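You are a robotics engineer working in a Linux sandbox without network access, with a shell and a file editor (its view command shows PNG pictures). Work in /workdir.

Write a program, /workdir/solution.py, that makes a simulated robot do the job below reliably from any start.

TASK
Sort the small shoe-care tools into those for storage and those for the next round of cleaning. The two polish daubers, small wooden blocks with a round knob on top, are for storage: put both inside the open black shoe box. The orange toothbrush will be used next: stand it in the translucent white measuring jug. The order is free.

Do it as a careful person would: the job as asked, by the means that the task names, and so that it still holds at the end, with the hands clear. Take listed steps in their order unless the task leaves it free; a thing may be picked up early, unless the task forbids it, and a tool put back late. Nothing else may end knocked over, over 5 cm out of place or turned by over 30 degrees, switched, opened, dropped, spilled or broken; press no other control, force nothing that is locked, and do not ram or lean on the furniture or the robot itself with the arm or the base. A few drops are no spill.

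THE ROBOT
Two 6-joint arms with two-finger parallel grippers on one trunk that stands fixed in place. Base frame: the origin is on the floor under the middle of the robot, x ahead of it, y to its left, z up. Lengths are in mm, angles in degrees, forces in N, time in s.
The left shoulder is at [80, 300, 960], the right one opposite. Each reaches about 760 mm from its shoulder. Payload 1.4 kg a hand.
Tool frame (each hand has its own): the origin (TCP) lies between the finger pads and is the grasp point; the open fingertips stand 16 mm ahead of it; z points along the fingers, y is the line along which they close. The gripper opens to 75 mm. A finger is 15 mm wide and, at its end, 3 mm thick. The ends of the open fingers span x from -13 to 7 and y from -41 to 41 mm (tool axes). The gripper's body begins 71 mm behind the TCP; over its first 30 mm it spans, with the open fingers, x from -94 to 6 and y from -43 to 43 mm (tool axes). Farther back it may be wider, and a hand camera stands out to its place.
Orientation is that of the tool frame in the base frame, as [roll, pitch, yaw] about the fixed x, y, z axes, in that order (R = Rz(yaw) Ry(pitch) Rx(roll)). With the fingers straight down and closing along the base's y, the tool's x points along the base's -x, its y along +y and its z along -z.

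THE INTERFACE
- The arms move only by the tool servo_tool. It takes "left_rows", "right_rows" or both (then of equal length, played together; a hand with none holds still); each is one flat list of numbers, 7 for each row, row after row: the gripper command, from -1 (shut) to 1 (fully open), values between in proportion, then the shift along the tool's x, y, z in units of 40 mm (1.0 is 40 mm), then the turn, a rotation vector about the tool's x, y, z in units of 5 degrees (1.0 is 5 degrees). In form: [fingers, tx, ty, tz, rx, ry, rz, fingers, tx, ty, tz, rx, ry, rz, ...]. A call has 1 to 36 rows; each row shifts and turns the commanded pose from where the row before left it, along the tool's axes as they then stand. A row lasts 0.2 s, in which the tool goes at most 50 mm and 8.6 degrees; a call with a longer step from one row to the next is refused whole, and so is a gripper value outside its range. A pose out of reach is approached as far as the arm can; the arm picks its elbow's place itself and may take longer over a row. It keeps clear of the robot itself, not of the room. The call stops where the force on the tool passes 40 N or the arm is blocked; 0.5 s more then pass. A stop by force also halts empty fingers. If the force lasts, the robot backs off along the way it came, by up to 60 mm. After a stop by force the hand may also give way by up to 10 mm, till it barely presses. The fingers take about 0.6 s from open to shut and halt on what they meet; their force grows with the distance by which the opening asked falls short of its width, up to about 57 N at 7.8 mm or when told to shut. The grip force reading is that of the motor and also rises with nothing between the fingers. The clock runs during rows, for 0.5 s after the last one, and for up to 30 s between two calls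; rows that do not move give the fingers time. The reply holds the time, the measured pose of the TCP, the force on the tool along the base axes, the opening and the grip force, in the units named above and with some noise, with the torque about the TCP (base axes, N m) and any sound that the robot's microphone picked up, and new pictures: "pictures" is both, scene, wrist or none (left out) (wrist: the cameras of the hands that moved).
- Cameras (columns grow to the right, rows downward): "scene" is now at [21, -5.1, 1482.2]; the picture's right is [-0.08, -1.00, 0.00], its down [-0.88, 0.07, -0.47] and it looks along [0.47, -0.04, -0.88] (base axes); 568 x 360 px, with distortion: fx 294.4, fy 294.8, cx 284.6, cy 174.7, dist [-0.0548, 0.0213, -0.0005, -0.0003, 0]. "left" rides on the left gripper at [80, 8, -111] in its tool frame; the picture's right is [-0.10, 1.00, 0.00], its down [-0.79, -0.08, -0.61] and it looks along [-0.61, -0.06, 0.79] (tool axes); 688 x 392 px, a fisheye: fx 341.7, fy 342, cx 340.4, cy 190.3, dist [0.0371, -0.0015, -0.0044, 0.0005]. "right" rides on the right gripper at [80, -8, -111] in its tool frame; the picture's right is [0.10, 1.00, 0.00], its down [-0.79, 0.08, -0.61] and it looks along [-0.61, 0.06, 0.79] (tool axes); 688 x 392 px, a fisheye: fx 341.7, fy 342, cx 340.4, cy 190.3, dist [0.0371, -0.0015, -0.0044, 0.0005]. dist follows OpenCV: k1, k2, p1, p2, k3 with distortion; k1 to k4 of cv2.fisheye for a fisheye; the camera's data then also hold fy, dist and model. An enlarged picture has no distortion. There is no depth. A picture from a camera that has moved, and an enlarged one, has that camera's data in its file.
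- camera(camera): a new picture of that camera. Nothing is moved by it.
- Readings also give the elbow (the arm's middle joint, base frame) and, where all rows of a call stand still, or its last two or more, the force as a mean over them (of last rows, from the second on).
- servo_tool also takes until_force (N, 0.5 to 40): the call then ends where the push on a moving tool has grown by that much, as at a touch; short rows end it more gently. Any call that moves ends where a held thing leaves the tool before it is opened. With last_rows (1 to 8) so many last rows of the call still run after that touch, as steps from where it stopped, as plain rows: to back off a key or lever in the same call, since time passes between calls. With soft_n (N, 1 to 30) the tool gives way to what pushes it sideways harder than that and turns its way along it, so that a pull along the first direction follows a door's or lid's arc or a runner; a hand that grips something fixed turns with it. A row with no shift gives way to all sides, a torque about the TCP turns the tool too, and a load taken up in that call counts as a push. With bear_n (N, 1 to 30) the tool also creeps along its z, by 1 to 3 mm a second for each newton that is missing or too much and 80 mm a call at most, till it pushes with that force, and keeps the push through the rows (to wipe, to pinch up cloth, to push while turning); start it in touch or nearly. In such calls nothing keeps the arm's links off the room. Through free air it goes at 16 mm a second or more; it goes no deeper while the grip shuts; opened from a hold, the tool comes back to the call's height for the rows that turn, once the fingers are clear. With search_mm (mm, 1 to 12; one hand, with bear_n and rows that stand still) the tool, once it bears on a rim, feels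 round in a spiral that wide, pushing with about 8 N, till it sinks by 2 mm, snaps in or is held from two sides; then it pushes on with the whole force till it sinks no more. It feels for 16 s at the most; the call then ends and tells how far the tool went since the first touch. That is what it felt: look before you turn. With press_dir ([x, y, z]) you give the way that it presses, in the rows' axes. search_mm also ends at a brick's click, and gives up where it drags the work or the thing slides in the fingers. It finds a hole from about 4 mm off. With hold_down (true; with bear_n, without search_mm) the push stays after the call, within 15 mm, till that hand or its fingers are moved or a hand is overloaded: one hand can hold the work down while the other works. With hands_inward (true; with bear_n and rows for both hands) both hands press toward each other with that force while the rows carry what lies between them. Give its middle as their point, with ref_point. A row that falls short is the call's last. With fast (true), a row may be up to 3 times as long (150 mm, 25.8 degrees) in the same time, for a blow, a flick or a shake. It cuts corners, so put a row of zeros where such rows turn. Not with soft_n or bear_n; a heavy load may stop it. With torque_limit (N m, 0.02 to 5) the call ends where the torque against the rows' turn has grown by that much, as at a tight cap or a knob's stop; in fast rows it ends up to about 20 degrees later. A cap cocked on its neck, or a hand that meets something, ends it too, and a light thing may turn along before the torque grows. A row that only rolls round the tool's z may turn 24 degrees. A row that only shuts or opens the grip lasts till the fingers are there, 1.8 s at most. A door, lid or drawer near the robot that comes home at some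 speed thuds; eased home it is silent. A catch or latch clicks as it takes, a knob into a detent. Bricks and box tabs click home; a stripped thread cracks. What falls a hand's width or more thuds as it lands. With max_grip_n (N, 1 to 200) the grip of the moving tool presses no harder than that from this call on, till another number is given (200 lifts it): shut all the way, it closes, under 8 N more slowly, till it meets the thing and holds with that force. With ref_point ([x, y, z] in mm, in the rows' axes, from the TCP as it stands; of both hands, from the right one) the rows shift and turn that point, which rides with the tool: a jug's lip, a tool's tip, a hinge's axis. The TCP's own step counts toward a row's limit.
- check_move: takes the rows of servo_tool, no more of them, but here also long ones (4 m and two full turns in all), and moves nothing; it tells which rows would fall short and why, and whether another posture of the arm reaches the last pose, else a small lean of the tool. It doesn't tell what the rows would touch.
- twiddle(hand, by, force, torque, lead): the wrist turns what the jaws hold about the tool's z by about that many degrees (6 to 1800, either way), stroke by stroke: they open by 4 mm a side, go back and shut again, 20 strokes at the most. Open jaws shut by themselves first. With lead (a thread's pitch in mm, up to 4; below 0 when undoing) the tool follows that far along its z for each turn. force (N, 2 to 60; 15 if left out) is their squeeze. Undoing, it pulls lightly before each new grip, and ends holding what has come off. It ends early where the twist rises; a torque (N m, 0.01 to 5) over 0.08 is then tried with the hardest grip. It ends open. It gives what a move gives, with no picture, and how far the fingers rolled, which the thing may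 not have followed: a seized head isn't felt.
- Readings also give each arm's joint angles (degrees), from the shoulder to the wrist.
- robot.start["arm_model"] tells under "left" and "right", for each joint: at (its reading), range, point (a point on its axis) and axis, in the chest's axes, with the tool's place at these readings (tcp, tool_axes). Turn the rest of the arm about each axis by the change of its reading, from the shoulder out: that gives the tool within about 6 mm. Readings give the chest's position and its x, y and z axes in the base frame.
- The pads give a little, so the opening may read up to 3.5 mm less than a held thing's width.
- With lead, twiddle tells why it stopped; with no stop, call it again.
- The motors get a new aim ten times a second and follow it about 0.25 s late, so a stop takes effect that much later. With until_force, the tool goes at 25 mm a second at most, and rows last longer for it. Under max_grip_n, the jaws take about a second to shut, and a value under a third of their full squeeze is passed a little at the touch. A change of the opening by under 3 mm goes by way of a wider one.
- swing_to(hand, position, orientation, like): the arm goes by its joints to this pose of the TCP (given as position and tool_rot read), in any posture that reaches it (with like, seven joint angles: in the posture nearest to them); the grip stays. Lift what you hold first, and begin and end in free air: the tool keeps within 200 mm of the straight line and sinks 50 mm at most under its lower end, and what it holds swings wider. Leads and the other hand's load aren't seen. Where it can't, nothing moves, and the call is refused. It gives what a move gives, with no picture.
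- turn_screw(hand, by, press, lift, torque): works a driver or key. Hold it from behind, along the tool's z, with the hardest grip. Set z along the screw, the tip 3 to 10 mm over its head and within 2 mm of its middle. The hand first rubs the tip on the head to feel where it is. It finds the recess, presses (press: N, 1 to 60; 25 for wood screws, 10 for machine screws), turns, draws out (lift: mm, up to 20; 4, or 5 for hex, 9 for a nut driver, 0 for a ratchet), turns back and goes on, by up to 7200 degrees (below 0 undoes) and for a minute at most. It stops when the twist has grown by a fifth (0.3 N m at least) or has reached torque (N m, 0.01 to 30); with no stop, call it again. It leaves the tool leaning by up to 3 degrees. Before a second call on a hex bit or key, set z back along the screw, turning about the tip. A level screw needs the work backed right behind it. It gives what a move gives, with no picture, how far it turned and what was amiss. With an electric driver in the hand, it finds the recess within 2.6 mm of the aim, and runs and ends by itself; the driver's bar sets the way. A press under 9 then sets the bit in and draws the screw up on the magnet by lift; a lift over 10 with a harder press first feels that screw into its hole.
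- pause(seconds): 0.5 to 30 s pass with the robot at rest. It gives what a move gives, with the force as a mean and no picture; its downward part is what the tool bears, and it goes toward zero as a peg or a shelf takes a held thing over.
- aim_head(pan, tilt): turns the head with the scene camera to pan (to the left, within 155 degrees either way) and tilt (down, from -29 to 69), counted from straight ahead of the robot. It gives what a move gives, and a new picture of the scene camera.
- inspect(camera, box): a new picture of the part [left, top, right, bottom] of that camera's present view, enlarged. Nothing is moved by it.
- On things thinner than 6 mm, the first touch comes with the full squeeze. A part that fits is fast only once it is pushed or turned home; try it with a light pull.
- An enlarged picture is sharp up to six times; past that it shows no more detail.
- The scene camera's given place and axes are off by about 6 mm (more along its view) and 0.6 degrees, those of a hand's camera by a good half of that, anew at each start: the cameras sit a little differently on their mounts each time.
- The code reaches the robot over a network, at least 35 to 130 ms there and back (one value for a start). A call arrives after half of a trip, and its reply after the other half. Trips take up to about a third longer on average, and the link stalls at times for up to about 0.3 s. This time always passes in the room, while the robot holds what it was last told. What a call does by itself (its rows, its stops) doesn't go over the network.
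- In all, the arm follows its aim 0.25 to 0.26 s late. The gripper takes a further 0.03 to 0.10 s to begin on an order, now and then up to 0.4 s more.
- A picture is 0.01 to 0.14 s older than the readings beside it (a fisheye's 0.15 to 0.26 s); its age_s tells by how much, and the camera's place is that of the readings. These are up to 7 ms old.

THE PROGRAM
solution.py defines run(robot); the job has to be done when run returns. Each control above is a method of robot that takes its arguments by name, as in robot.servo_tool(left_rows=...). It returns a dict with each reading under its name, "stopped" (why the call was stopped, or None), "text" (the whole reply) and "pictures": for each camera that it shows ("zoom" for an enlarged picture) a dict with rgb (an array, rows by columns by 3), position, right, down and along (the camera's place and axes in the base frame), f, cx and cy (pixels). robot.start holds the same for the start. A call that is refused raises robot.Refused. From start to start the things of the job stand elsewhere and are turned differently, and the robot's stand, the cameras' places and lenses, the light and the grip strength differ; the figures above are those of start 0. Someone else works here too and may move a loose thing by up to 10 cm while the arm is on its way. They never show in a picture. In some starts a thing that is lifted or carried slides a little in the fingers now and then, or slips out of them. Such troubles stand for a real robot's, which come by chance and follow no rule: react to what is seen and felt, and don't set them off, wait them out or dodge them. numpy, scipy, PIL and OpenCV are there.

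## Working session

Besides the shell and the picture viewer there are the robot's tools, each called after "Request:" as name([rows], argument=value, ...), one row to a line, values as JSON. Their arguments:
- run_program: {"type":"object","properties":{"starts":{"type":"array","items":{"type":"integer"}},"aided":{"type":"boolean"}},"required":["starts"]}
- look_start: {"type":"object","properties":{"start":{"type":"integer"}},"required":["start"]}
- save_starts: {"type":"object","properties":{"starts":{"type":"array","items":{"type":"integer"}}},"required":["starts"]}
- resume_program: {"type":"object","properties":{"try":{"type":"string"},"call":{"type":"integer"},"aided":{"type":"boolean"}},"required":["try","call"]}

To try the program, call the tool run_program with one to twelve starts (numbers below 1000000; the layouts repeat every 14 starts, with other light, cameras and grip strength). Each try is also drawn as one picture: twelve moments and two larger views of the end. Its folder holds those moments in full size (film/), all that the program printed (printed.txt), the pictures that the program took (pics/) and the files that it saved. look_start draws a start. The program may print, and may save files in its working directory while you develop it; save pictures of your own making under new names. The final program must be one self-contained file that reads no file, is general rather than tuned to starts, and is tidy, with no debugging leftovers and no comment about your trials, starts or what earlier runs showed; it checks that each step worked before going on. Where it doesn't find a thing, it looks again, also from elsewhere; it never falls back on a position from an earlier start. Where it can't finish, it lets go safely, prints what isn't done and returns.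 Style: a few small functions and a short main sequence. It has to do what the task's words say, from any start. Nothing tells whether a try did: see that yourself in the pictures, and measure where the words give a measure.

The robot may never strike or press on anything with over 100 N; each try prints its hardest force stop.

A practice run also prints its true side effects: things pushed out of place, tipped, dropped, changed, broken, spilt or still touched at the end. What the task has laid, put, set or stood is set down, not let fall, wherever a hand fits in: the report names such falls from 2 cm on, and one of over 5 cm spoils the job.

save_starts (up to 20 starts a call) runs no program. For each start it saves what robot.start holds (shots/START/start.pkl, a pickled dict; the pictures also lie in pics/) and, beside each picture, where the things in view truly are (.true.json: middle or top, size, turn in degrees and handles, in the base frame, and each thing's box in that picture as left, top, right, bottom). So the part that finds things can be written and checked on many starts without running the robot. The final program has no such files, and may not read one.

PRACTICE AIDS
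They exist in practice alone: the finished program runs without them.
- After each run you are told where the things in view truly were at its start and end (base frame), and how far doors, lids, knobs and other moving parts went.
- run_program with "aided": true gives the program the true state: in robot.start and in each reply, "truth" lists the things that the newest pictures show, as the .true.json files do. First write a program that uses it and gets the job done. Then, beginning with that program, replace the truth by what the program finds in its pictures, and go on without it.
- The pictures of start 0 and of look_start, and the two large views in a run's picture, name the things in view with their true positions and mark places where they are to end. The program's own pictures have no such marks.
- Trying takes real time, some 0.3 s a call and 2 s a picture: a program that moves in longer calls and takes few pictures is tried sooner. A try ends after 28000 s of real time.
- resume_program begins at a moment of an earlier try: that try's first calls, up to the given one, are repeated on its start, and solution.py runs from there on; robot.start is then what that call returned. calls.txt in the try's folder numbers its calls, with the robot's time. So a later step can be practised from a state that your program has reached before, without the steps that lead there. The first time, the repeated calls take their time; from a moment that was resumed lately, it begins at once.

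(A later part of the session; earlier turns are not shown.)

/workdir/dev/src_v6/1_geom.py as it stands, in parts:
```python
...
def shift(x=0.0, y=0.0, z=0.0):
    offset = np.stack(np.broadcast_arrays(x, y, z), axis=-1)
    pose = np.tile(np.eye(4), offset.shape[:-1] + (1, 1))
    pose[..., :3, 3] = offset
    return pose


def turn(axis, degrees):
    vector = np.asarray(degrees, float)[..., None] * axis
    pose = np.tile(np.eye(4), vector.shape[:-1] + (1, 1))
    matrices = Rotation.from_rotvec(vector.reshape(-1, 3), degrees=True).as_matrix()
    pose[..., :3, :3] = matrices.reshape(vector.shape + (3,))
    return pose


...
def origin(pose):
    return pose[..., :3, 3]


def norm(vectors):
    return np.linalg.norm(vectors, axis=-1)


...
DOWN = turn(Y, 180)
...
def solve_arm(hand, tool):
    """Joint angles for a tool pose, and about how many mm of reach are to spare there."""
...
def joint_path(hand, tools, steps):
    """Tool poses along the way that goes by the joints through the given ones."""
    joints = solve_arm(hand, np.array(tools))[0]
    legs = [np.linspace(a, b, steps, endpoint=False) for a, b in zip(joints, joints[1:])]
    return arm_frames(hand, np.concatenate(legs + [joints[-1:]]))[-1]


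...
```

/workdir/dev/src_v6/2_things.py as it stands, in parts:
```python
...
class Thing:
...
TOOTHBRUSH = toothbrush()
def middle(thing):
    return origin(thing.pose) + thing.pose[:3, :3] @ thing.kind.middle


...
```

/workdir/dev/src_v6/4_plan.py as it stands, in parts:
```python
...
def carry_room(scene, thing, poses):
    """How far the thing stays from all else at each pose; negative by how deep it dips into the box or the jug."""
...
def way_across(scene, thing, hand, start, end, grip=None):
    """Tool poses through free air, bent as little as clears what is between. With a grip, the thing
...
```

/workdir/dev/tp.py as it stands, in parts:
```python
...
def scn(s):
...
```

Request:
run_program(starts=[277,278,279,280,281,282,283,284,285,286,287,288])

```text
start 277: the program ran to its end; ended at 224 s after 120 calls; force stops 0; side effects: none; picture: runs/063_start277/film.png
truly, at the start (base frame, mm): black polish dauber middle [566.0, 12.0, 790.0], turned -155.0 degrees; shoe box middle [557.0, 267.0, 808.0], turned 67.0 degrees; brown polish dauber middle [649.0, -25.0, 790.0], turned -19.0 degrees; toothbrush middle [628.0, -101.0, 758.0], turned -166.0 degrees; measuring jug middle [558.0, -351.0, 822.0], turned -123.0 degrees; box lid middle [560.0, 620.0, 768.0], turned -90.0 degrees; front box flap middle [730.0, 485.0, 954.0], turned to 0.1 degrees (shut -245.0, open 0.0); wooden shoe brush middle [765.0, -335.0, 767.0], turned -32.0 degrees; scrubber handle middle [761.0, -171.0, 803.0], turned to 14.9 degrees (shut 0.0, open 80.0); white scrubber middle [828.0, -205.0, 778.0], turned -27.0 degrees
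truly, at the end (base frame, mm): black polish dauber middle [532.0, 197.0, 794.0], turned 96.0 degrees; shoe box middle [557.0, 267.0, 808.0], turned 67.0 degrees; brown polish dauber middle [580.0, 306.0, 794.0], turned 49.0 degrees; toothbrush middle [577.0, -355.0, 841.0], turned -75.0 degrees; measuring jug middle [559.0, -352.0, 822.0], turned -122.0 degrees; front box flap middle [730.0, 485.0, 954.0], turned to 0.1 degrees (shut -245.0, open 0.0)
truly, parts that move: front box flap turns from -245 (shut) to 0 (open) degrees: 0.1 at the start, 0.1 to 0.1 on the way, 0.1 at the end; scrubber handle turns from 0 (shut) to 80 (open) degrees: 14.9 at the start, 14.9 to 14.9 on the way, 14.9 at the end; right box flap turns from -255 (shut) to 0 (open) degrees: 0.1 at the start, 0.1 to 0.1 on the way, 0.1 at the end
The toothbrush wasn't picked up.
Done: both daubers are in the box and the toothbrush stands in the jug.

start 278: the program ran to its end; ended at 294 s after 151 calls; force stops 0; side effects: none; picture: runs/063_start278/film.png
truly, at the start (base frame, mm): black polish dauber middle [617.0, 48.0, 790.0], turned -61.0 degrees; shoe box middle [593.0, 306.0, 808.0], turned 91.0 degrees; brown polish dauber middle [685.0, 73.0, 790.0], turned -152.0 degrees; toothbrush middle [711.0, -47.0, 758.0], turned -173.0 degrees; measuring jug middle [521.0, -281.0, 822.0], turned 166.0 degrees; wooden shoe brush middle [765.0, -285.0, 767.0], turned -32.0 degrees; front box flap middle [730.0, 535.0, 954.0], turned to 0.1 degrees (shut -245.0, open 0.0); scrubber handle middle [761.0, -121.0, 803.0], turned to 14.9 degrees (shut 0.0, open 80.0); box lid middle [560.0, 670.0, 768.0], turned -90.0 degrees
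truly, at the end (base frame, mm): black polish dauber middle [592.0, 275.0, 794.0], turned -42.0 degrees; shoe box middle [593.0, 306.0, 808.0], turned 91.0 degrees; brown polish dauber middle [589.0, 350.0, 794.0], turned -68.0 degrees; toothbrush middle [565.0, -362.0, 835.0], turned 106.0 degrees; measuring jug middle [521.0, -281.0, 822.0], turned 166.0 degrees; front box flap middle [730.0, 535.0, 954.0], turned to 0.1 degrees (shut -245.0, open 0.0)
truly, parts that move: front box flap turns from -245 (shut) to 0 (open) degrees: 0.1 at the start, 0.1 to 0.1 on the way, 0.1 at the end; scrubber handle turns from 0 (shut) to 80 (open) degrees: 14.9 at the start, 14.9 to 14.9 on the way, 14.9 at the end; right box flap turns from -255 (shut) to 0 (open) degrees: 0.1 at the start, 0.1 to 0.1 on the way, 0.1 at the end
The toothbrush wasn't picked up.
The toothbrush wasn't picked up.
Not done: 2 of 2 daubers seen in the box, the toothbrush not seen in the jug, 0 of the tools still on the table.

start 279: the program ran to its end; ended at 176 s after 95 calls; force stops 0; side effects: none; picture: runs/063_start279/film.png
truly, at the start (base frame, mm): black polish dauber middle [510.0, -3.0, 790.0], turned 157.0 degrees; shoe box middle [503.0, 263.0, 808.0], turned 1.0 degrees; brown polish dauber middle [648.0, 49.0, 790.0], turned -53.0 degrees; toothbrush middle [510.0, -155.0, 758.0], turned -180.0 degrees; measuring jug middle [470.0, -372.0, 822.0], turned 96.0 degrees; front box flap middle [680.0, 485.0, 954.0], turned to 0.1 degrees (shut -245.0, open 0.0); box lid middle [510.0, 620.0, 768.0], turned -90.0 degrees; charging lead plug middle [795.0, 281.0, 753.0], turned 165.0 degrees; wooden shoe brush middle [715.0, -335.0, 767.0], turned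 -32.0 degrees; scrubber handle middle [711.0, -171.0, 803.0], turned to 14.9 degrees (shut 0.0, open 80.0)
truly, at the end (base frame, mm): black polish dauber middle [482.0, 256.0, 794.0], turned -107.0 degrees; shoe box middle [503.0, 263.0, 808.0], turned 1.0 degrees; brown polish dauber middle [569.0, 254.0, 794.0], turned -44.0 degrees; toothbrush middle [470.0, -401.0, 838.0], turned -110.0 degrees; measuring jug middle [470.0, -372.0, 822.0], turned 96.0 degrees; front box flap middle [680.0, 485.0, 954.0], turned to 0.1 degrees (shut -245.0, open 0.0); box lid middle [510.0, 620.0, 768.0], turned -90.0 degrees
truly, parts that move: front box flap turns from -245 (shut) to 0 (open) degrees: 0.1 at the start, 0.1 to 0.1 on the way, 0.1 at the end; scrubber handle turns from 0 (shut) to 80 (open) degrees: 14.9 at the start, 14.9 to 14.9 on the way, 14.9 at the end; right box flap turns from -255 (shut) to 0 (open) degrees: 0.1 at the start, 0.1 to 0.1 on the way, 0.1 at the end
Done: both daubers are in the box and the toothbrush stands in the jug.

start 280: the program ran to its end; ended at 246 s after 120 calls; force stops 0; side effects: none; picture: runs/063_start280/film.png
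truly, at the start (base frame, mm): black polish dauber middle [464.0, -1.0, 790.0], turned -83.0 degrees; shoe box middle [584.0, 243.0, 808.0], turned -79.0 degrees; brown polish dauber middle [686.0, 21.0, 790.0], turned 33.0 degrees; toothbrush middle [518.0, -98.0, 758.0], turned 29.0 degrees; measuring jug middle [553.0, -283.0, 822.0], turned 172.0 degrees; box lid middle [560.0, 620.0, 768.0], turned -90.0 degrees; wooden shoe brush middle [765.0, -335.0, 767.0], turned -32.0 degrees; front box flap middle [730.0, 485.0, 954.0], turned to 0.1 degrees (shut -245.0, open 0.0); scrubber handle middle [761.0, -171.0, 803.0], turned to 14.9 degrees (shut 0.0, open 80.0); white scrubber middle [828.0, -205.0, 778.0], turned -27.0 degrees
truly, at the end (base frame, mm): black polish dauber middle [572.0, 218.0, 794.0], turned -4.0 degrees; shoe box middle [584.0, 243.0, 808.0], turned -79.0 degrees; brown polish dauber middle [627.0, 151.0, 794.0], turned -32.0 degrees; toothbrush middle [580.0, -301.0, 842.0], turned -65.0 degrees; measuring jug middle [553.0, -283.0, 822.0], turned 172.0 degrees; front box flap middle [730.0, 485.0, 954.0], turned to 0.1 degrees (shut -245.0, open 0.0)
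truly, parts that move: front box flap turns from -245 (shut) to 0 (open) degrees: 0.1 at the start, 0.1 to 0.1 on the way, 0.1 at the end; scrubber handle turns from 0 (shut) to 80 (open) degrees: 14.9 at the start, 14.9 to 14.9 on the way, 14.9 at the end; right box flap turns from -255 (shut) to 0 (open) degrees: 0.1 at the start, 0.1 to 0.1 on the way, 0.1 at the end
Done: both daubers are in the box and the toothbrush stands in the jug.

start 281: the program ran to its end; ended at 239 s after 130 calls; force stops 0; side effects: none; picture: runs/063_start281/film.png
truly, at the start (base frame, mm): black polish dauber middle [475.0, 112.0, 790.0], turned -171.0 degrees; shoe box middle [528.0, 371.0, 808.0], turned 80.0 degrees; brown polish dauber middle [626.0, 121.0, 790.0], turned -107.0 degrees; toothbrush middle [528.0, -21.0, 758.0], turned -174.0 degrees; measuring jug middle [540.0, -249.0, 822.0], turned 179.0 degrees; wooden shoe brush middle [765.0, -235.0, 767.0], turned -32.0 degrees; scrubber handle middle [761.0, -71.0, 803.0], turned to 14.9 degrees (shut 0.0, open 80.0); front box flap middle [730.0, 585.0, 954.0], turned to 0.1 degrees (shut -245.0, open 0.0)
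truly, at the end (base frame, mm): black polish dauber middle [532.0, 370.0, 794.0], turned -146.0 degrees; shoe box middle [528.0, 371.0, 808.0], turned 80.0 degrees; brown polish dauber middle [543.0, 428.0, 794.0], turned -54.0 degrees; toothbrush middle [565.0, -263.0, 840.0], turned -65.0 degrees; measuring jug middle [540.0, -249.0, 822.0], turned 179.0 degrees
truly, parts that move: scrubber handle turns from 0 (shut) to 80 (open) degrees: 14.9 at the start, 14.9 to 14.9 on the way, 14.9 at the end; front box flap turns from -245 (shut) to 0 (open) degrees: 0.1 at the start, 0.1 to 0.1 on the way, 0.1 at the end; right box flap turns from -255 (shut) to 0 (open) degrees: 0.1 at the start, 0.1 to 0.1 on the way, 0.1 at the end
Stopped: stopped in row 10 (right hand): the held thing left the tool; the commanded pose is now the measured one
The toothbrush wasn't picked up.
Done: both daubers are in the box and the toothbrush stands in the jug.

start 282: the program ran to its end; ended at 191 s after 104 calls; force stops 0; side effects: none; picture: runs/063_start282/film.png
truly, at the start (base frame, mm): black polish dauber middle [501.0, 69.0, 790.0], turned 166.0 degrees; shoe box middle [593.0, 280.0, 808.0], turned 80.0 degrees; brown polish dauber middle [705.0, -9.0, 790.0], turned -170.0 degrees; toothbrush middle [586.0, -97.0, 758.0], turned 162.0 degrees; measuring jug middle [523.0, -284.0, 822.0], turned 141.0 degrees; wooden shoe brush middle [765.0, -285.0, 767.0], turned -32.0 degrees; scrubber handle middle [761.0, -121.0, 803.0], turned to 14.9 degrees (shut 0.0, open 80.0); front box flap middle [730.0, 535.0, 954.0], turned to 0.1 degrees (shut -245.0, open 0.0); box lid middle [560.0, 670.0, 768.0], turned -90.0 degrees
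truly, at the end (base frame, mm): black polish dauber middle [548.0, 260.0, 794.0], turned -68.0 degrees; shoe box middle [593.0, 280.0, 808.0], turned 80.0 degrees; brown polish dauber middle [603.0, 321.0, 794.0], turned -81.0 degrees; toothbrush middle [540.0, -277.0, 840.0], turned 88.0 degrees; measuring jug middle [523.0, -284.0, 822.0], turned 141.0 degrees; front box flap middle [730.0, 535.0, 954.0], turned to 0.1 degrees (shut -245.0, open 0.0)
truly, parts that move: scrubber handle turns from 0 (shut) to 80 (open) degrees: 14.9 at the start, 14.9 to 14.9 on the way, 14.9 at the end; front box flap turns from -245 (shut) to 0 (open) degrees: 0.1 at the start, 0.1 to 0.1 on the way, 0.1 at the end; right box flap turns from -255 (shut) to 0 (open) degrees: 0.1 at the start, 0.1 to 0.1 on the way, 0.1 at the end
Done: both daubers are in the box and the toothbrush stands in the jug.

start 283: the program ran to its end; ended at 339 s after 171 calls; force stops 0; side effects: none; picture: runs/063_start283/film.png
truly, at the start (base frame, mm): black polish dauber middle [560.0, 116.0, 790.0], turned -59.0 degrees; shoe box middle [565.0, 282.0, 808.0], turned -1.0 degrees; brown polish dauber middle [664.0, 122.0, 790.0], turned -35.0 degrees; toothbrush middle [615.0, -18.0, 758.0], turned 1.0 degrees; measuring jug middle [482.0, -236.0, 822.0], turned 126.0 degrees; wooden shoe brush middle [715.0, -235.0, 767.0], turned -32.0 degrees; scrubber handle middle [711.0, -71.0, 803.0], turned to 14.9 degrees (shut 0.0, open 80.0); front box flap middle [680.0, 585.0, 954.0], turned to 0.1 degrees (shut -245.0, open 0.0); white scrubber middle [778.0, -105.0, 778.0], turned -27.0 degrees; scrubber pad middle [771.0, -101.0, 759.0]; box lid middle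 [510.0, 720.0, 768.0], turned -90.0 degrees
truly, at the end (base frame, mm): black polish dauber middle [544.0, 276.0, 794.0], turned -14.0 degrees; shoe box middle [565.0, 282.0, 808.0], turned -1.0 degrees; brown polish dauber middle [631.0, 275.0, 794.0], turned -63.0 degrees; toothbrush middle [574.0, -216.0, 834.0], turned -43.0 degrees; measuring jug middle [567.0, -190.0, 822.0], turned 123.0 degrees; front box flap middle [680.0, 585.0, 954.0], turned to 0.1 degrees (shut -245.0, open 0.0)
truly, parts that move: scrubber handle turns from 0 (shut) to 80 (open) degrees: 14.9 at the start, 14.9 to 14.9 on the way, 14.9 at the end; front box flap turns from -245 (shut) to 0 (open) degrees: 0.1 at the start, 0.1 to 0.1 on the way, 0.1 at the end; right box flap turns from -255 (shut) to 0 (open) degrees: 0.1 at the start, 0.1 to 0.1 on the way, 0.1 at the end
The measuring jug has been moved.
The toothbrush wasn't set down where it was meant to be.
Done: both daubers are in the box and the toothbrush stands in the jug.

start 284: the program ran to its end; ended at 245 s after 114 calls; force stops 0; side effects: none; picture: runs/063_start284/film.png
truly, at the start (base frame, mm): black polish dauber middle [471.0, 78.0, 790.0], turned 126.0 degrees; shoe box middle [473.0, 325.0, 808.0], turned -94.0 degrees; brown polish dauber middle [637.0, 167.0, 790.0], turned -88.0 degrees; toothbrush middle [470.0, -29.0, 758.0], turned 153.0 degrees; measuring jug middle [470.0, -252.0, 822.0], turned 13.0 degrees; front box flap middle [680.0, 535.0, 954.0], turned to 0.1 degrees (shut -245.0, open 0.0); box lid middle [510.0, 670.0, 768.0], turned -90.0 degrees; wooden shoe brush middle [715.0, -285.0, 767.0], turned -32.0 degrees
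truly, at the end (base frame, mm): black polish dauber middle [482.0, 311.0, 794.0], turned -25.0 degrees; shoe box middle [473.0, 325.0, 808.0], turned -94.0 degrees; brown polish dauber middle [480.0, 254.0, 794.0], turned 145.0 degrees; toothbrush middle [469.0, -280.0, 843.0], turned -93.0 degrees; measuring jug middle [471.0, -252.0, 822.0], turned 16.0 degrees; front box flap middle [680.0, 535.0, 954.0], turned to 0.1 degrees (shut -245.0, open 0.0)
truly, parts that move: front box flap turns from -245 (shut) to 0 (open) degrees: 0.1 at the start, 0.1 to 0.1 on the way, 0.1 at the end; scrubber handle turns from 0 (shut) to 80 (open) degrees: 14.9 at the start, 14.9 to 14.9 on the way, 14.9 at the end; right box flap turns from -255 (shut) to 0 (open) degrees: 0.1 at the start, 0.1 to 0.1 on the way, 0.1 at the end
The toothbrush wasn't picked up.
Done: both daubers are in the box and the toothbrush stands in the jug.

start 285: the program ran to its end; ended at 325 s after 162 calls; force stops 0; side effects: none; picture: runs/063_start285/film.png
truly, at the start (base frame, mm): black polish dauber middle [534.0, 20.0, 790.0], turned -6.0 degrees; shoe box middle [592.0, 226.0, 808.0], turned -6.0 degrees; brown polish dauber middle [695.0, 71.0, 790.0], turned 52.0 degrees; toothbrush middle [516.0, -33.0, 758.0], turned 6.0 degrees; measuring jug middle [566.0, -191.0, 822.0], turned 65.0 degrees; wooden shoe brush middle [765.0, -285.0, 767.0], turned -32.0 degrees; front box flap middle [730.0, 535.0, 954.0], turned to 0.1 degrees (shut -245.0, open 0.0); scrubber handle middle [761.0, -121.0, 803.0], turned to 14.9 degrees (shut 0.0, open 80.0); box lid middle [560.0, 670.0, 768.0], turned -90.0 degrees
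truly, at the end (base frame, mm): black polish dauber middle [619.0, 223.0, 794.0], turned -17.0 degrees; shoe box middle [592.0, 226.0, 808.0], turned -6.0 degrees; brown polish dauber middle [687.0, 251.0, 794.0], turned 62.0 degrees; toothbrush middle [572.0, -192.0, 840.0], turned 40.0 degrees; measuring jug middle [566.0, -191.0, 822.0], turned 66.0 degrees; front box flap middle [730.0, 535.0, 954.0], turned to 0.1 degrees (shut -245.0, open 0.0)
truly, parts that move: front box flap turns from -245 (shut) to 0 (open) degrees: 0.1 at the start, 0.1 to 0.1 on the way, 0.1 at the end; scrubber handle turns from 0 (shut) to 80 (open) degrees: 14.9 at the start, 14.9 to 14.9 on the way, 14.9 at the end; right box flap turns from -255 (shut) to 0 (open) degrees: 0.1 at the start, 0.1 to 0.1 on the way, 0.1 at the end
Done: both daubers are in the box and the toothbrush stands in the jug.

start 286: the program ran to its end; ended at 303 s after 156 calls; force stops 0; side effects: none; picture: runs/063_start286/film.png
truly, at the start (base frame, mm): black polish dauber middle [444.0, 24.0, 790.0], turned -87.0 degrees; shoe box middle [567.0, 227.0, 808.0], turned 89.0 degrees; brown polish dauber middle [651.0, 26.0, 790.0], turned 21.0 degrees; toothbrush middle [560.0, -90.0, 758.0], turned -19.0 degrees; measuring jug middle [521.0, -251.0, 822.0], turned 33.0 degrees; wooden shoe brush middle [715.0, -335.0, 767.0], turned -32.0 degrees; front box flap middle [680.0, 485.0, 954.0], turned to 0.1 degrees (shut -245.0, open 0.0); scrubber handle middle [711.0, -171.0, 803.0], turned to 14.9 degrees (shut 0.0, open 80.0); box lid middle [510.0, 620.0, 768.0], turned -90.0 degrees; white scrubber middle [778.0, -205.0, 778.0], turned -27.0 degrees; scrubber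 pad middle [771.0, -201.0, 759.0]
truly, at the end (base frame, mm): black polish dauber middle [529.0, 201.0, 794.0], turned 60.0 degrees; shoe box middle [567.0, 227.0, 808.0], turned 89.0 degrees; brown polish dauber middle [566.0, 272.0, 794.0], turned 30.0 degrees; toothbrush middle [524.0, -273.0, 842.0], turned -52.0 degrees; measuring jug middle [521.0, -251.0, 822.0], turned 33.0 degrees; front box flap middle [680.0, 485.0, 954.0], turned to 0.1 degrees (shut -245.0, open 0.0); box lid middle [510.0, 620.0, 768.0], turned -90.0 degrees
truly, parts that move: front box flap turns from -245 (shut) to 0 (open) degrees: 0.1 at the start, 0.1 to 0.1 on the way, 0.1 at the end; scrubber handle turns from 0 (shut) to 80 (open) degrees: 14.9 at the start, 14.9 to 14.9 on the way, 14.9 at the end; right box flap turns from -255 (shut) to 0 (open) degrees: 0.1 at the start, 0.1 to 0.1 on the way, 0.1 at the end
Done: both daubers are in the box and the toothbrush stands in the jug.

start 287: the program ran to its end; ended at 250 s after 138 calls; force stops 0; side effects: none; picture: runs/063_start287/film.png
truly, at the start (base frame, mm): black polish dauber middle [624.0, -47.0, 790.0], turned -54.0 degrees; shoe box middle [610.0, 240.0, 808.0], turned -90.0 degrees; brown polish dauber middle [683.0, 44.0, 790.0], turned 102.0 degrees; toothbrush middle [526.0, -87.0, 758.0], turned -73.0 degrees; measuring jug middle [581.0, -378.0, 822.0], turned -21.0 degrees; box lid middle [610.0, 620.0, 768.0], turned -90.0 degrees; wooden shoe brush middle [815.0, -335.0, 767.0], turned -32.0 degrees; front box flap middle [780.0, 485.0, 954.0], turned to 0.1 degrees (shut -245.0, open 0.0); scrubber handle middle [811.0, -171.0, 803.0], turned to 14.9 degrees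 (shut 0.0, open 80.0)
truly, at the end (base frame, mm): black polish dauber middle [640.0, 149.0, 794.0], turned -94.0 degrees; shoe box middle [610.0, 240.0, 808.0], turned -90.0 degrees; brown polish dauber middle [628.0, 289.0, 794.0], turned -167.0 degrees; toothbrush middle [575.0, -377.0, 836.0], turned -72.0 degrees; measuring jug middle [581.0, -378.0, 822.0], turned -21.0 degrees
truly, parts that move: front box flap turns from -245 (shut) to 0 (open) degrees: 0.1 at the start, 0.1 to 0.1 on the way, 0.1 at the end; scrubber handle turns from 0 (shut) to 80 (open) degrees: 14.9 at the start, 14.9 to 14.9 on the way, 14.9 at the end; right box flap turns from -255 (shut) to 0 (open) degrees: 0.1 at the start, 0.1 to 0.1 on the way, 0.1 at the end
Done: both daubers are in the box and the toothbrush stands in the jug.

start 288: the program ran to its end; ended at 259 s after 131 calls; force stops 0; side effects: none; picture: runs/063_start288/film.png
truly, at the start (base frame, mm): black polish dauber middle [644.0, -36.0, 790.0], turned 156.0 degrees; shoe box middle [512.0, 261.0, 808.0], turned -91.0 degrees; brown polish dauber middle [664.0, 31.0, 790.0], turned 67.0 degrees; toothbrush middle [512.0, -102.0, 758.0], turned 26.0 degrees; measuring jug middle [518.0, -357.0, 822.0], turned -43.0 degrees; box lid middle [560.0, 620.0, 768.0], turned -90.0 degrees; front box flap middle [730.0, 485.0, 954.0], turned to 0.1 degrees (shut -245.0, open 0.0); wooden shoe brush middle [765.0, -335.0, 767.0], turned -32.0 degrees; scrubber handle middle [761.0, -171.0, 803.0], turned to 14.9 degrees (shut 0.0, open 80.0)
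truly, at the end (base frame, mm): black polish dauber middle [530.0, 294.0, 794.0], turned -123.0 degrees; shoe box middle [512.0, 261.0, 808.0], turned -91.0 degrees; brown polish dauber middle [524.0, 197.0, 794.0], turned -12.0 degrees; toothbrush middle [524.0, -341.0, 840.0], turned 26.0 degrees; measuring jug middle [518.0, -357.0, 822.0], turned -43.0 degrees; front box flap middle [730.0, 485.0, 954.0], turned to 0.1 degrees (shut -245.0, open 0.0)
truly, parts that move: front box flap turns from -245 (shut) to 0 (open) degrees: 0.1 at the start, 0.1 to 0.1 on the way, 0.1 at the end; scrubber handle turns from 0 (shut) to 80 (open) degrees: 14.9 at the start, 14.9 to 14.9 on the way, 14.9 at the end; right box flap turns from -255 (shut) to 0 (open) degrees: 0.1 at the start, 0.1 to 0.1 on the way, 0.1 at the end
Done: both daubers are in the box and the toothbrush stands in the jug.
```

```bash
cd /workdir; ls runs/063_start278/pics | grep png | sed 's/.png//' | tr '\n' ' '; echo; sed -n '100,151p' runs/063_start278/calls.txt | tr '\n' ';'
```

```text
000_left 000_right 000_scene 006_scene 007_zoom 008_zoom 009_zoom 010_zoom 015_scene 016_zoom 018_left 022_left 033_scene 034_zoom 047_scene 048_zoom 049_zoom 050_zoom 054_scene 055_zoom 057_left 068_scene 069_zoom 079_scene 080_zoom 081_zoom 085_scene 086_zoom 088_right 094_scene 095_zoom 096_zoom 099_scene 100_zoom 103_left 119_scene 120_zoom 121_zoom 125_scene 126_zoom 131_right 136_right 151_scene 152_zoom 153_scene 154_zoom 164_scene 165_zoom 166_zoom 168_right 172_left 175_right 
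100 186.0 s aim_head;101 186.1 s inspect;102 189.2 s inspect;103 197.3 s servo_tool;104 198.2 s servo_tool;105 199.3 s aim_head;106 199.4 s inspect;107 201.5 s servo_tool;108 202.5 s servo_tool;109 203.4 s servo_tool;110 204.4 s servo_tool;111 204.5 s camera;112 208.1 s servo_tool;113 209.1 s servo_tool;114 210.1 s servo_tool;115 210.2 s camera;116 213.7 s servo_tool;117 214.6 s servo_tool;118 216.2 s servo_tool;119 217.2 s servo_tool;120 221.8 s servo_tool;121 223.1 s servo_tool;122 224.1 s servo_tool;123 228.7 s servo_tool;124 229.7 s servo_tool;125 230.7 s servo_tool;126 233.1 s servo_tool;127 238.0 s servo_tool;128 239.0 s aim_head;129 239.1 s inspect;130 240.3 s aim_head;131 240.4 s inspect;132 243.6 s servo_tool;133 244.6 s servo_tool;134 245.6 s servo_tool;135 250.2 s servo_tool;136 251.2 s servo_tool;137 252.1 s servo_tool;138 254.9 s servo_tool;139 260.1 s servo_tool;140 261.2 s aim_head;141 261.4 s inspect;142 264.9 s inspect;143 267.8 s servo_tool;144 267.9 s camera;145 272.7 s servo_tool;146 277.0 s servo_tool;147 277.1 s camera;148 283.4 s servo_tool;149 287.7 s servo_tool;150 287.8 s camera;151 294.0 s servo_tool;
```

View /workdir/runs/063_start278/film.png

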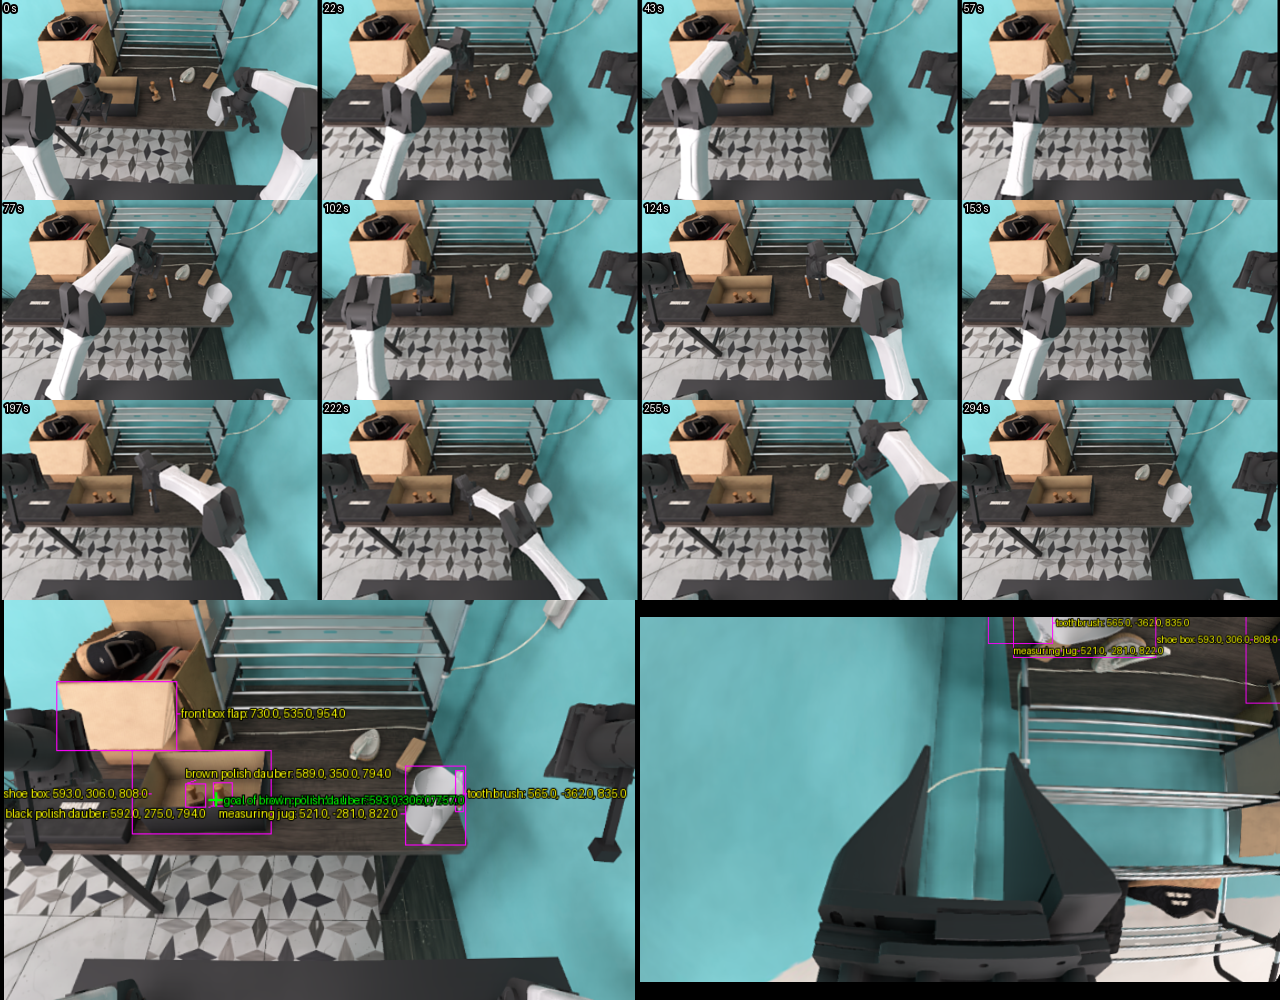

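```bash
cd /workdir; python3 - <<'E'
from PIL import Image, ImageDraw
ns=['120_zoom','131_right','136_right','154_zoom','166_zoom','168_right']
W,H=530,336
im=Image.new('RGB',(3*W,2*H))
for i,n in enumerate(ns):
    p=Image.open(f'runs/063_start278/pics/{n}.png').convert('RGB')
    p=p.resize((W,H)); ImageDraw.Draw(p).text((4,4),n,fill='yellow'); im.paste(p,(i%3*W,i//3*H))
im.save('dev/check_278.png')
E
cat > solution.py <<'E'
def run(robot):
    s = robot.start
    print(s["right_position"], s["right_tool_rot"], s["right_finger_gap"])
    for cam in ("scene", "right"):
        for t in robot.camera(camera=cam).get("truth", []):
            if "tooth" in t["name"]:
                print(cam, t)
E
```

```text
(no output)
```

View /workdir/dev/check_278.png

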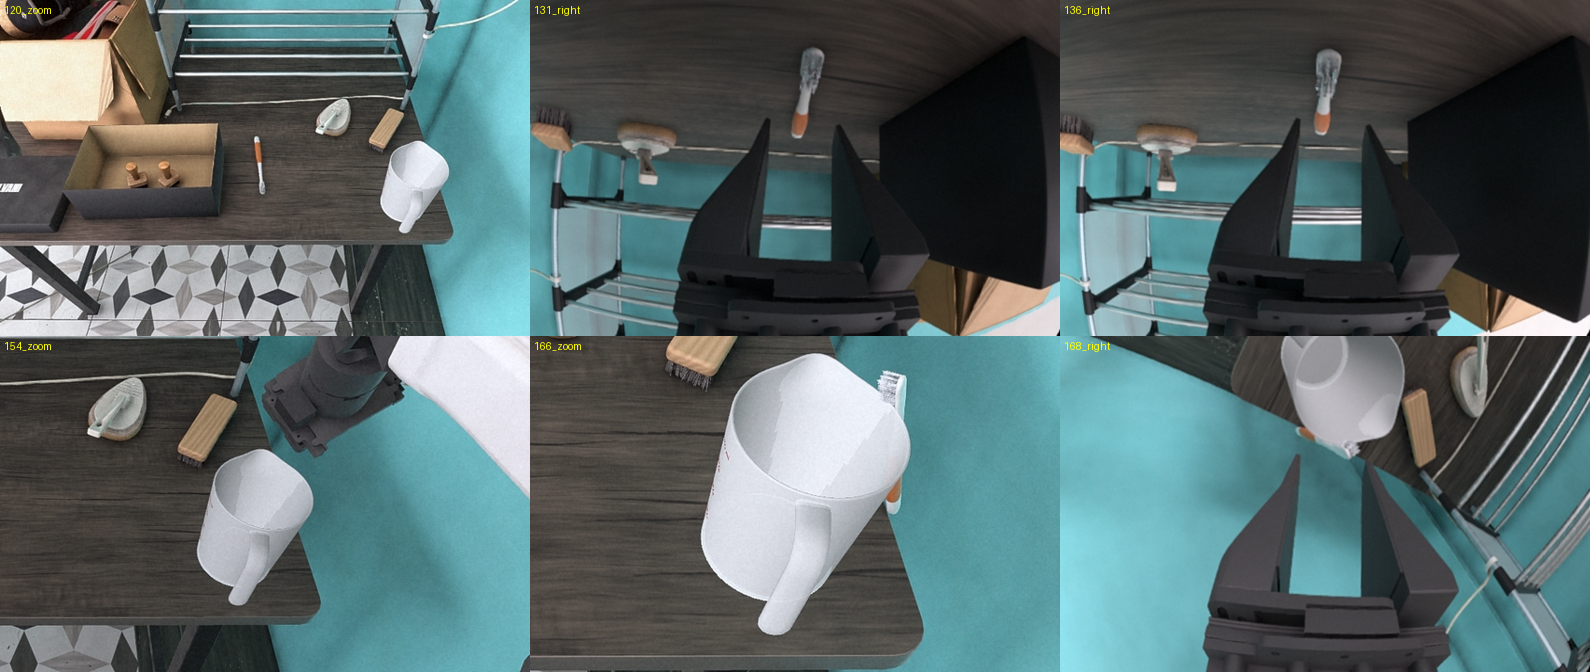

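Request:
resume_program(try="runs/063_start278", call=131, aided=true)

```text
start 278: the program ran to its end; ended at 241 s after 2 calls; force stops 0; side effects: toothbrush is still touched; picture: runs/064_start278/film.png
truly, at the start (base frame, mm): black polish dauber middle [617.0, 48.0, 790.0], turned -61.0 degrees; shoe box middle [593.0, 306.0, 808.0], turned 91.0 degrees; brown polish dauber middle [685.0, 73.0, 790.0], turned -152.0 degrees; toothbrush middle [711.0, -47.0, 758.0], turned -173.0 degrees; measuring jug middle [521.0, -281.0, 822.0], turned 166.0 degrees; wooden shoe brush middle [765.0, -285.0, 767.0], turned -32.0 degrees; front box flap middle [730.0, 535.0, 954.0], turned to 0.1 degrees (shut -245.0, open 0.0); scrubber handle middle [761.0, -121.0, 803.0], turned to 14.9 degrees (shut 0.0, open 80.0); box lid middle [560.0, 670.0, 768.0], turned -90.0 degrees
truly, at the end (base frame, mm): black polish dauber middle [592.0, 275.0, 794.0], turned -42.0 degrees; shoe box middle [593.0, 306.0, 808.0], turned 91.0 degrees; brown polish dauber middle [589.0, 350.0, 794.0], turned -68.0 degrees; toothbrush middle [551.0, -384.0, 1054.0], turned 125.0 degrees; measuring jug middle [521.0, -281.0, 822.0], turned 166.0 degrees; wooden shoe brush middle [765.0, -285.0, 767.0], turned -32.0 degrees; scrubber handle middle [761.0, -121.0, 803.0], turned to 14.9 degrees (shut 0.0, open 80.0); front box flap middle [730.0, 535.0, 954.0], turned to 0.1 degrees (shut -245.0, open 0.0)
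truly, parts that move: front box flap turns from -245 (shut) to 0 (open) degrees: 0.1 at the start, 0.1 to 0.1 on the way, 0.1 at the end; scrubber handle turns from 0 (shut) to 80 (open) degrees: 14.9 at the start, 14.9 to 14.9 on the way, 14.9 at the end; right box flap turns from -255 (shut) to 0 (open) degrees: 0.1 at the start, 0.1 to 0.1 on the way, 0.1 at the end
[520.4, -324.8, 1065.3] [-162.7, -25.7, -66.9] 7.8
scene {'name': 'toothbrush', 'centre': [551.0, -384.0, 1054.0], 'size': [190.0, 15.0, 17.0], 'yaw': 125.0, 'tilt': 151, 'foot_top_z': [1004.0, 1103.0], 'handles': [[571.0, -414.0, 1041.0]]}
right {'name': 'toothbrush', 'centre': [551.0, -384.0, 1054.0], 'size': [190.0, 15.0, 17.0], 'yaw': 125.0, 'tilt': 151, 'foot_top_z': [1004.0, 1103.0], 'handles': [[571.0, -414.0, 1041.0]]}
```

Request:
resume_program(try="runs/063_start278", call=126, aided=true)

```text
start 278: the program ran to its end; ended at 233 s after 2 calls; force stops 0; side effects: toothbrush is still touched; picture: runs/065_start278/film.png
truly, at the start (base frame, mm): black polish dauber middle [617.0, 48.0, 790.0], turned -61.0 degrees; shoe box middle [593.0, 306.0, 808.0], turned 91.0 degrees; brown polish dauber middle [685.0, 73.0, 790.0], turned -152.0 degrees; toothbrush middle [711.0, -47.0, 758.0], turned -173.0 degrees; measuring jug middle [521.0, -281.0, 822.0], turned 166.0 degrees; wooden shoe brush middle [765.0, -285.0, 767.0], turned -32.0 degrees; front box flap middle [730.0, 535.0, 954.0], turned to 0.1 degrees (shut -245.0, open 0.0); scrubber handle middle [761.0, -121.0, 803.0], turned to 14.9 degrees (shut 0.0, open 80.0); box lid middle [560.0, 670.0, 768.0], turned -90.0 degrees
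truly, at the end (base frame, mm): black polish dauber middle [592.0, 275.0, 794.0], turned -42.0 degrees; shoe box middle [593.0, 306.0, 808.0], turned 91.0 degrees; brown polish dauber middle [589.0, 350.0, 794.0], turned -68.0 degrees; toothbrush middle [643.0, 62.0, 852.0], turned -175.0 degrees; measuring jug middle [521.0, -281.0, 822.0], turned 166.0 degrees; scrubber handle middle [761.0, -121.0, 803.0], turned to 14.9 degrees (shut 0.0, open 80.0); white scrubber middle [828.0, -155.0, 778.0], turned -27.0 degrees; scrubber pad middle [821.0, -151.0, 759.0]; wooden shoe brush middle [765.0, -285.0, 767.0], turned -32.0 degrees; cream charging lead middle [895.0, -202.0, 850.0]; front box flap middle [730.0, 535.0, 954.0], turned to 0.1 degrees (shut -245.0, open 0.0)
truly, parts that move: front box flap turns from -245 (shut) to 0 (open) degrees: 0.1 at the start, 0.1 to 0.1 on the way, 0.1 at the end; scrubber handle turns from 0 (shut) to 80 (open) degrees: 14.9 at the start, 14.9 to 14.9 on the way, 14.9 at the end; right box flap turns from -255 (shut) to 0 (open) degrees: 0.1 at the start, 0.1 to 0.1 on the way, 0.1 at the end
[606.9, 55.0, 858.5] [175.0, 49.5, -176.4] 7.0
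scene {'name': 'toothbrush', 'centre': [643.0, 62.0, 852.0], 'size': [190.0, 15.0, 17.0], 'yaw': -175.0, 'tilt': 8, 'foot_top_z': [840.0, 863.0], 'handles': [[681.0, 65.0, 849.0]]}
right {'name': 'toothbrush', 'centre': [643.0, 62.0, 852.0], 'size': [190.0, 15.0, 17.0], 'yaw': -175.0, 'tilt': 8, 'foot_top_z': [840.0, 863.0], 'handles': [[681.0, 65.0, 849.0]]}
```

```bash
cd /workdir; cp dev/final_v6.py solution.py; ls runs/064_start278/pics runs/065_start278/pics | tail -n 22; grep -h "DROOP" runs/*/trace.txt | grep " too " | awk '{print $2,$4,$6,"dfoot",$14,"dtop",$16}' | sort -k5 -n | awk 'NR<=12 || NR%12==0' ; grep -h DROOP runs/*/trace.txt | grep -c " too "; grep -l DROOP runs/*/trace.txt | sed 's/_start.*//' | sort | uniq -c
```

```text
runs/064_start278/pics:
160_zoom.json
160_zoom.png
161_scene.json
161_scene.png
162_right.json
162_right.png

runs/065_start278/pics:
155_scene.json
155_scene.png
156_right.json
156_right.png
lift det 20 dfoot -18 dtop -3
lift det 85 dfoot -18 dtop 2
lift det 20 dfoot -17 dtop -4
bring det 20 dfoot -13 dtop -9
bring det 85 dfoot -13 dtop -4
bring det 20 dfoot -11 dtop -11
bring det 140 dfoot -9 dtop -6
lift det 50 dfoot -9 dtop -9
bring det 112 dfoot -8 dtop 11
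bring det 50 dfoot -8 dtop -5
lift det 140 dfoot -8 dtop -11
bring home 140 dfoot -5 dtop 0
bring home 140 dfoot -2 dtop 0
bring home 140 dfoot 3 dtop 8
39
      8 runs/055
```

```bash
cd /workdir; cat > dev/t32.py <<'E'
exec(open('dev/t30.py').read().split("if __name__=='__main__':\n    R=")[0])
def pose(p,r):
    P=shift(*p); P[:3,:3]=Rotation.from_euler('xyz',r,degrees=True).as_matrix(); return P
sc=scn(12); th=[t for t in sc.loose if t.kind is TOOTHBRUSH][0]; sc.loose=[th]
a=pose([606.9,55.0,858.5],[175.0,49.5,-176.4]); b=pose([520.4,-324.8,1065.3],[-162.7,-25.7,-66.9])
grip=shift(140,0,9)@turn(Z,0)@turn(Y,-44)@DOWN@shift(z=-9)
print('held middle',middle(Thing(TOOTHBRUSH,a@np.linalg.inv(grip))),'at end',middle(Thing(TOOTHBRUSH,b@np.linalg.inv(grip))))
np.set_printoptions(linewidth=220,suppress=True)
w=np.array([a]+way_across(sc,th,'right',a,b,grip)); d=joint_path('right',list(w),2)
print('tcp',np.round(origin(w)).astype(int).tolist())
print('end',np.round(origin(w@np.linalg.inv(grip))).astype(int).tolist())
print('load',np.round(carry_room(sc,th,d@np.linalg.inv(grip))))
print('spare',np.round(solve_arm('right',w)[1])); print(np.round(solve_arm('right',w)[0]))
print('joint path tcp',np.round(origin(joint_path('right',[a,b],12))).astype(int).tolist())
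E
python3 dev/t32.py; python3 - <<'E'
from PIL import Image
im=Image.new('RGB',(1376,392))
im.paste(Image.open('/workdir/runs/065_start278/pics/156_right.png'),(0,0)); im.paste(Image.open('/workdir/runs/064_start278/pics/162_right.png'),(688,0)); im.save('/workdir/dev/check_278b.png')
E
```

```text
held middle [569.3  50.8 846.9] at end [ 522.9 -346.8 1098. ]
tcp [[607, 55, 858], [610, 16, 876], [612, -23, 894], [611, -61, 914], [608, -99, 933], [603, -135, 953], [597, -169, 973], [588, -201, 992], [578, -231, 1010], [566, -259, 1026], [553, -283, 1041], [537, -305, 1054], [520, -325, 1065]]
end [[476, 40, 830], [482, -15, 852], [486, -69, 878], [491, -121, 908], [495, -170, 941], [498, -216, 976], [502, -256, 1012], [506, -292, 1048], [511, -323, 1082], [515, -348, 1113], [518, -368, 1140], [521, -382, 1164], [523, -392, 1182]]
load [ 78.  88.  99. 112. 125. 127. 103.  80.  56.  54.  56.  61.  64.  63.  67.  65.  72.  78.  83.  89.  96. 101. 106. 111. 115.]
spare [20. 24. 27. 31. 35. 39. 44. 49. 54. 59. 64. 41. 13.]
[[  37.   64.   46.   24.  -20.   22.]
 [  34.   60.   49.   27.  -20.   11.]
 [  32.   56.   51.   30.  -20.   -0.]
 [  30.   52.   54.   33.  -20.  -12.]
 [  27.   48.   56.   36.  -20.  -23.]
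 [  25.   44.   59.   40.  -19.  -34.]
 [  23.   40.   61.   43.  -19.  -45.]
 [  20.   36.   64.   46.  -19.  -57.]
 [  18.   33.   66.   49.  -19.  -68.]
 [  16.   29.   69.   52.  -19.  -79.]
 [  13.   25.   72.   55.  -19.  -90.]
 [  11.   21.   74.   59.  -19. -102.]
 [   8.   17.   77.   62.  -19. -113.]]
joint path tcp [[607, 55, 858], [610, 16, 876], [612, -23, 894], [611, -61, 914], [608, -99, 933], [603, -135, 953], [597, -169, 973], [588, -201, 992], [578, -231, 1010], [566, -259, 1026], [553, -283, 1041], [537, -305, 1054], [520, -325, 1065]]
```

View /workdir/dev/check_278b.png

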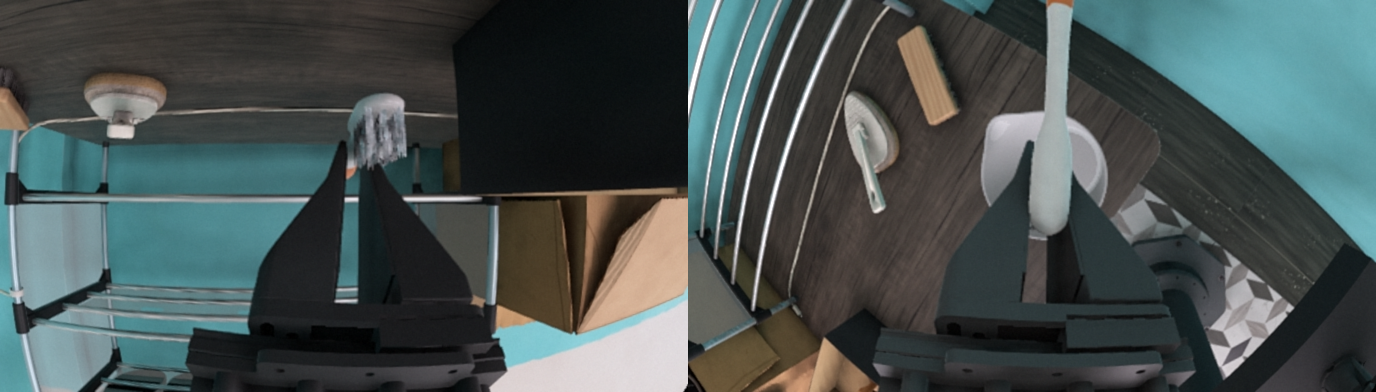

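```bash
cd /workdir; sed -i 's/turn(Z,0)@turn(Y,-44)/turn(Z,180)@turn(Y,-44)/' dev/t32.py; cat >> dev/t32.py <<'E'
for sw in range(-140,141,10):
    g=grip@shift(z=9)@turn(Y,sw)@shift(z=-9); P=b@np.linalg.inv(g); m=middle(Thing(TOOTHBRUSH,P))
    if norm(m-[551,-384,1054])<32: print('swivel',sw,np.round(m),np.round(origin(P)))
E
python3 dev/t32.py | grep -v "^ \[\|^\[\[\|^joint"
```

```text
held middle [658.2  61.8 855.7] at end [ 527.3 -309.7 1016.2]
tcp [[607, 55, 858], [610, 16, 896], [612, -23, 923], [611, -61, 947], [608, -99, 970], [603, -135, 992], [597, -169, 1013], [588, -201, 1031], [578, -231, 1047], [566, -259, 1060], [553, -283, 1070], [537, -305, 1075], [520, -325, 1065]]
end [[753, 74, 857], [754, 47, 890], [752, 20, 909], [746, -8, 923], [736, -36, 934], [723, -66, 941], [706, -96, 947], [685, -126, 950], [661, -157, 951], [634, -187, 950], [604, -218, 948], [571, -247, 944], [536, -276, 927]]
load [ 79.  95. 112. 125. 139. 138. 135. 121. 101.  82.  84.  88.  94.  94.  89.  87.  83.  70.  68.  53.  52.  49.  46.  40.  31.]
spare [20. 19. 19. 19. 21. 22. 25. 28. 33. 39. 47. 41. 13.]
swivel -130 [ 542. -365. 1074.] [ 576. -445. 1113.]
swivel -120 [ 545. -366. 1067.] [ 586. -449. 1091.]
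swivel -110 [ 547. -366. 1059.] [ 593. -449. 1068.]
swivel -100 [ 549. -365. 1052.] [ 599. -445. 1044.]
swivel -90 [ 549. -362. 1045.] [ 602. -438. 1021.]
swivel -80 [ 550. -359. 1038.] [ 603. -428.  999.]
```

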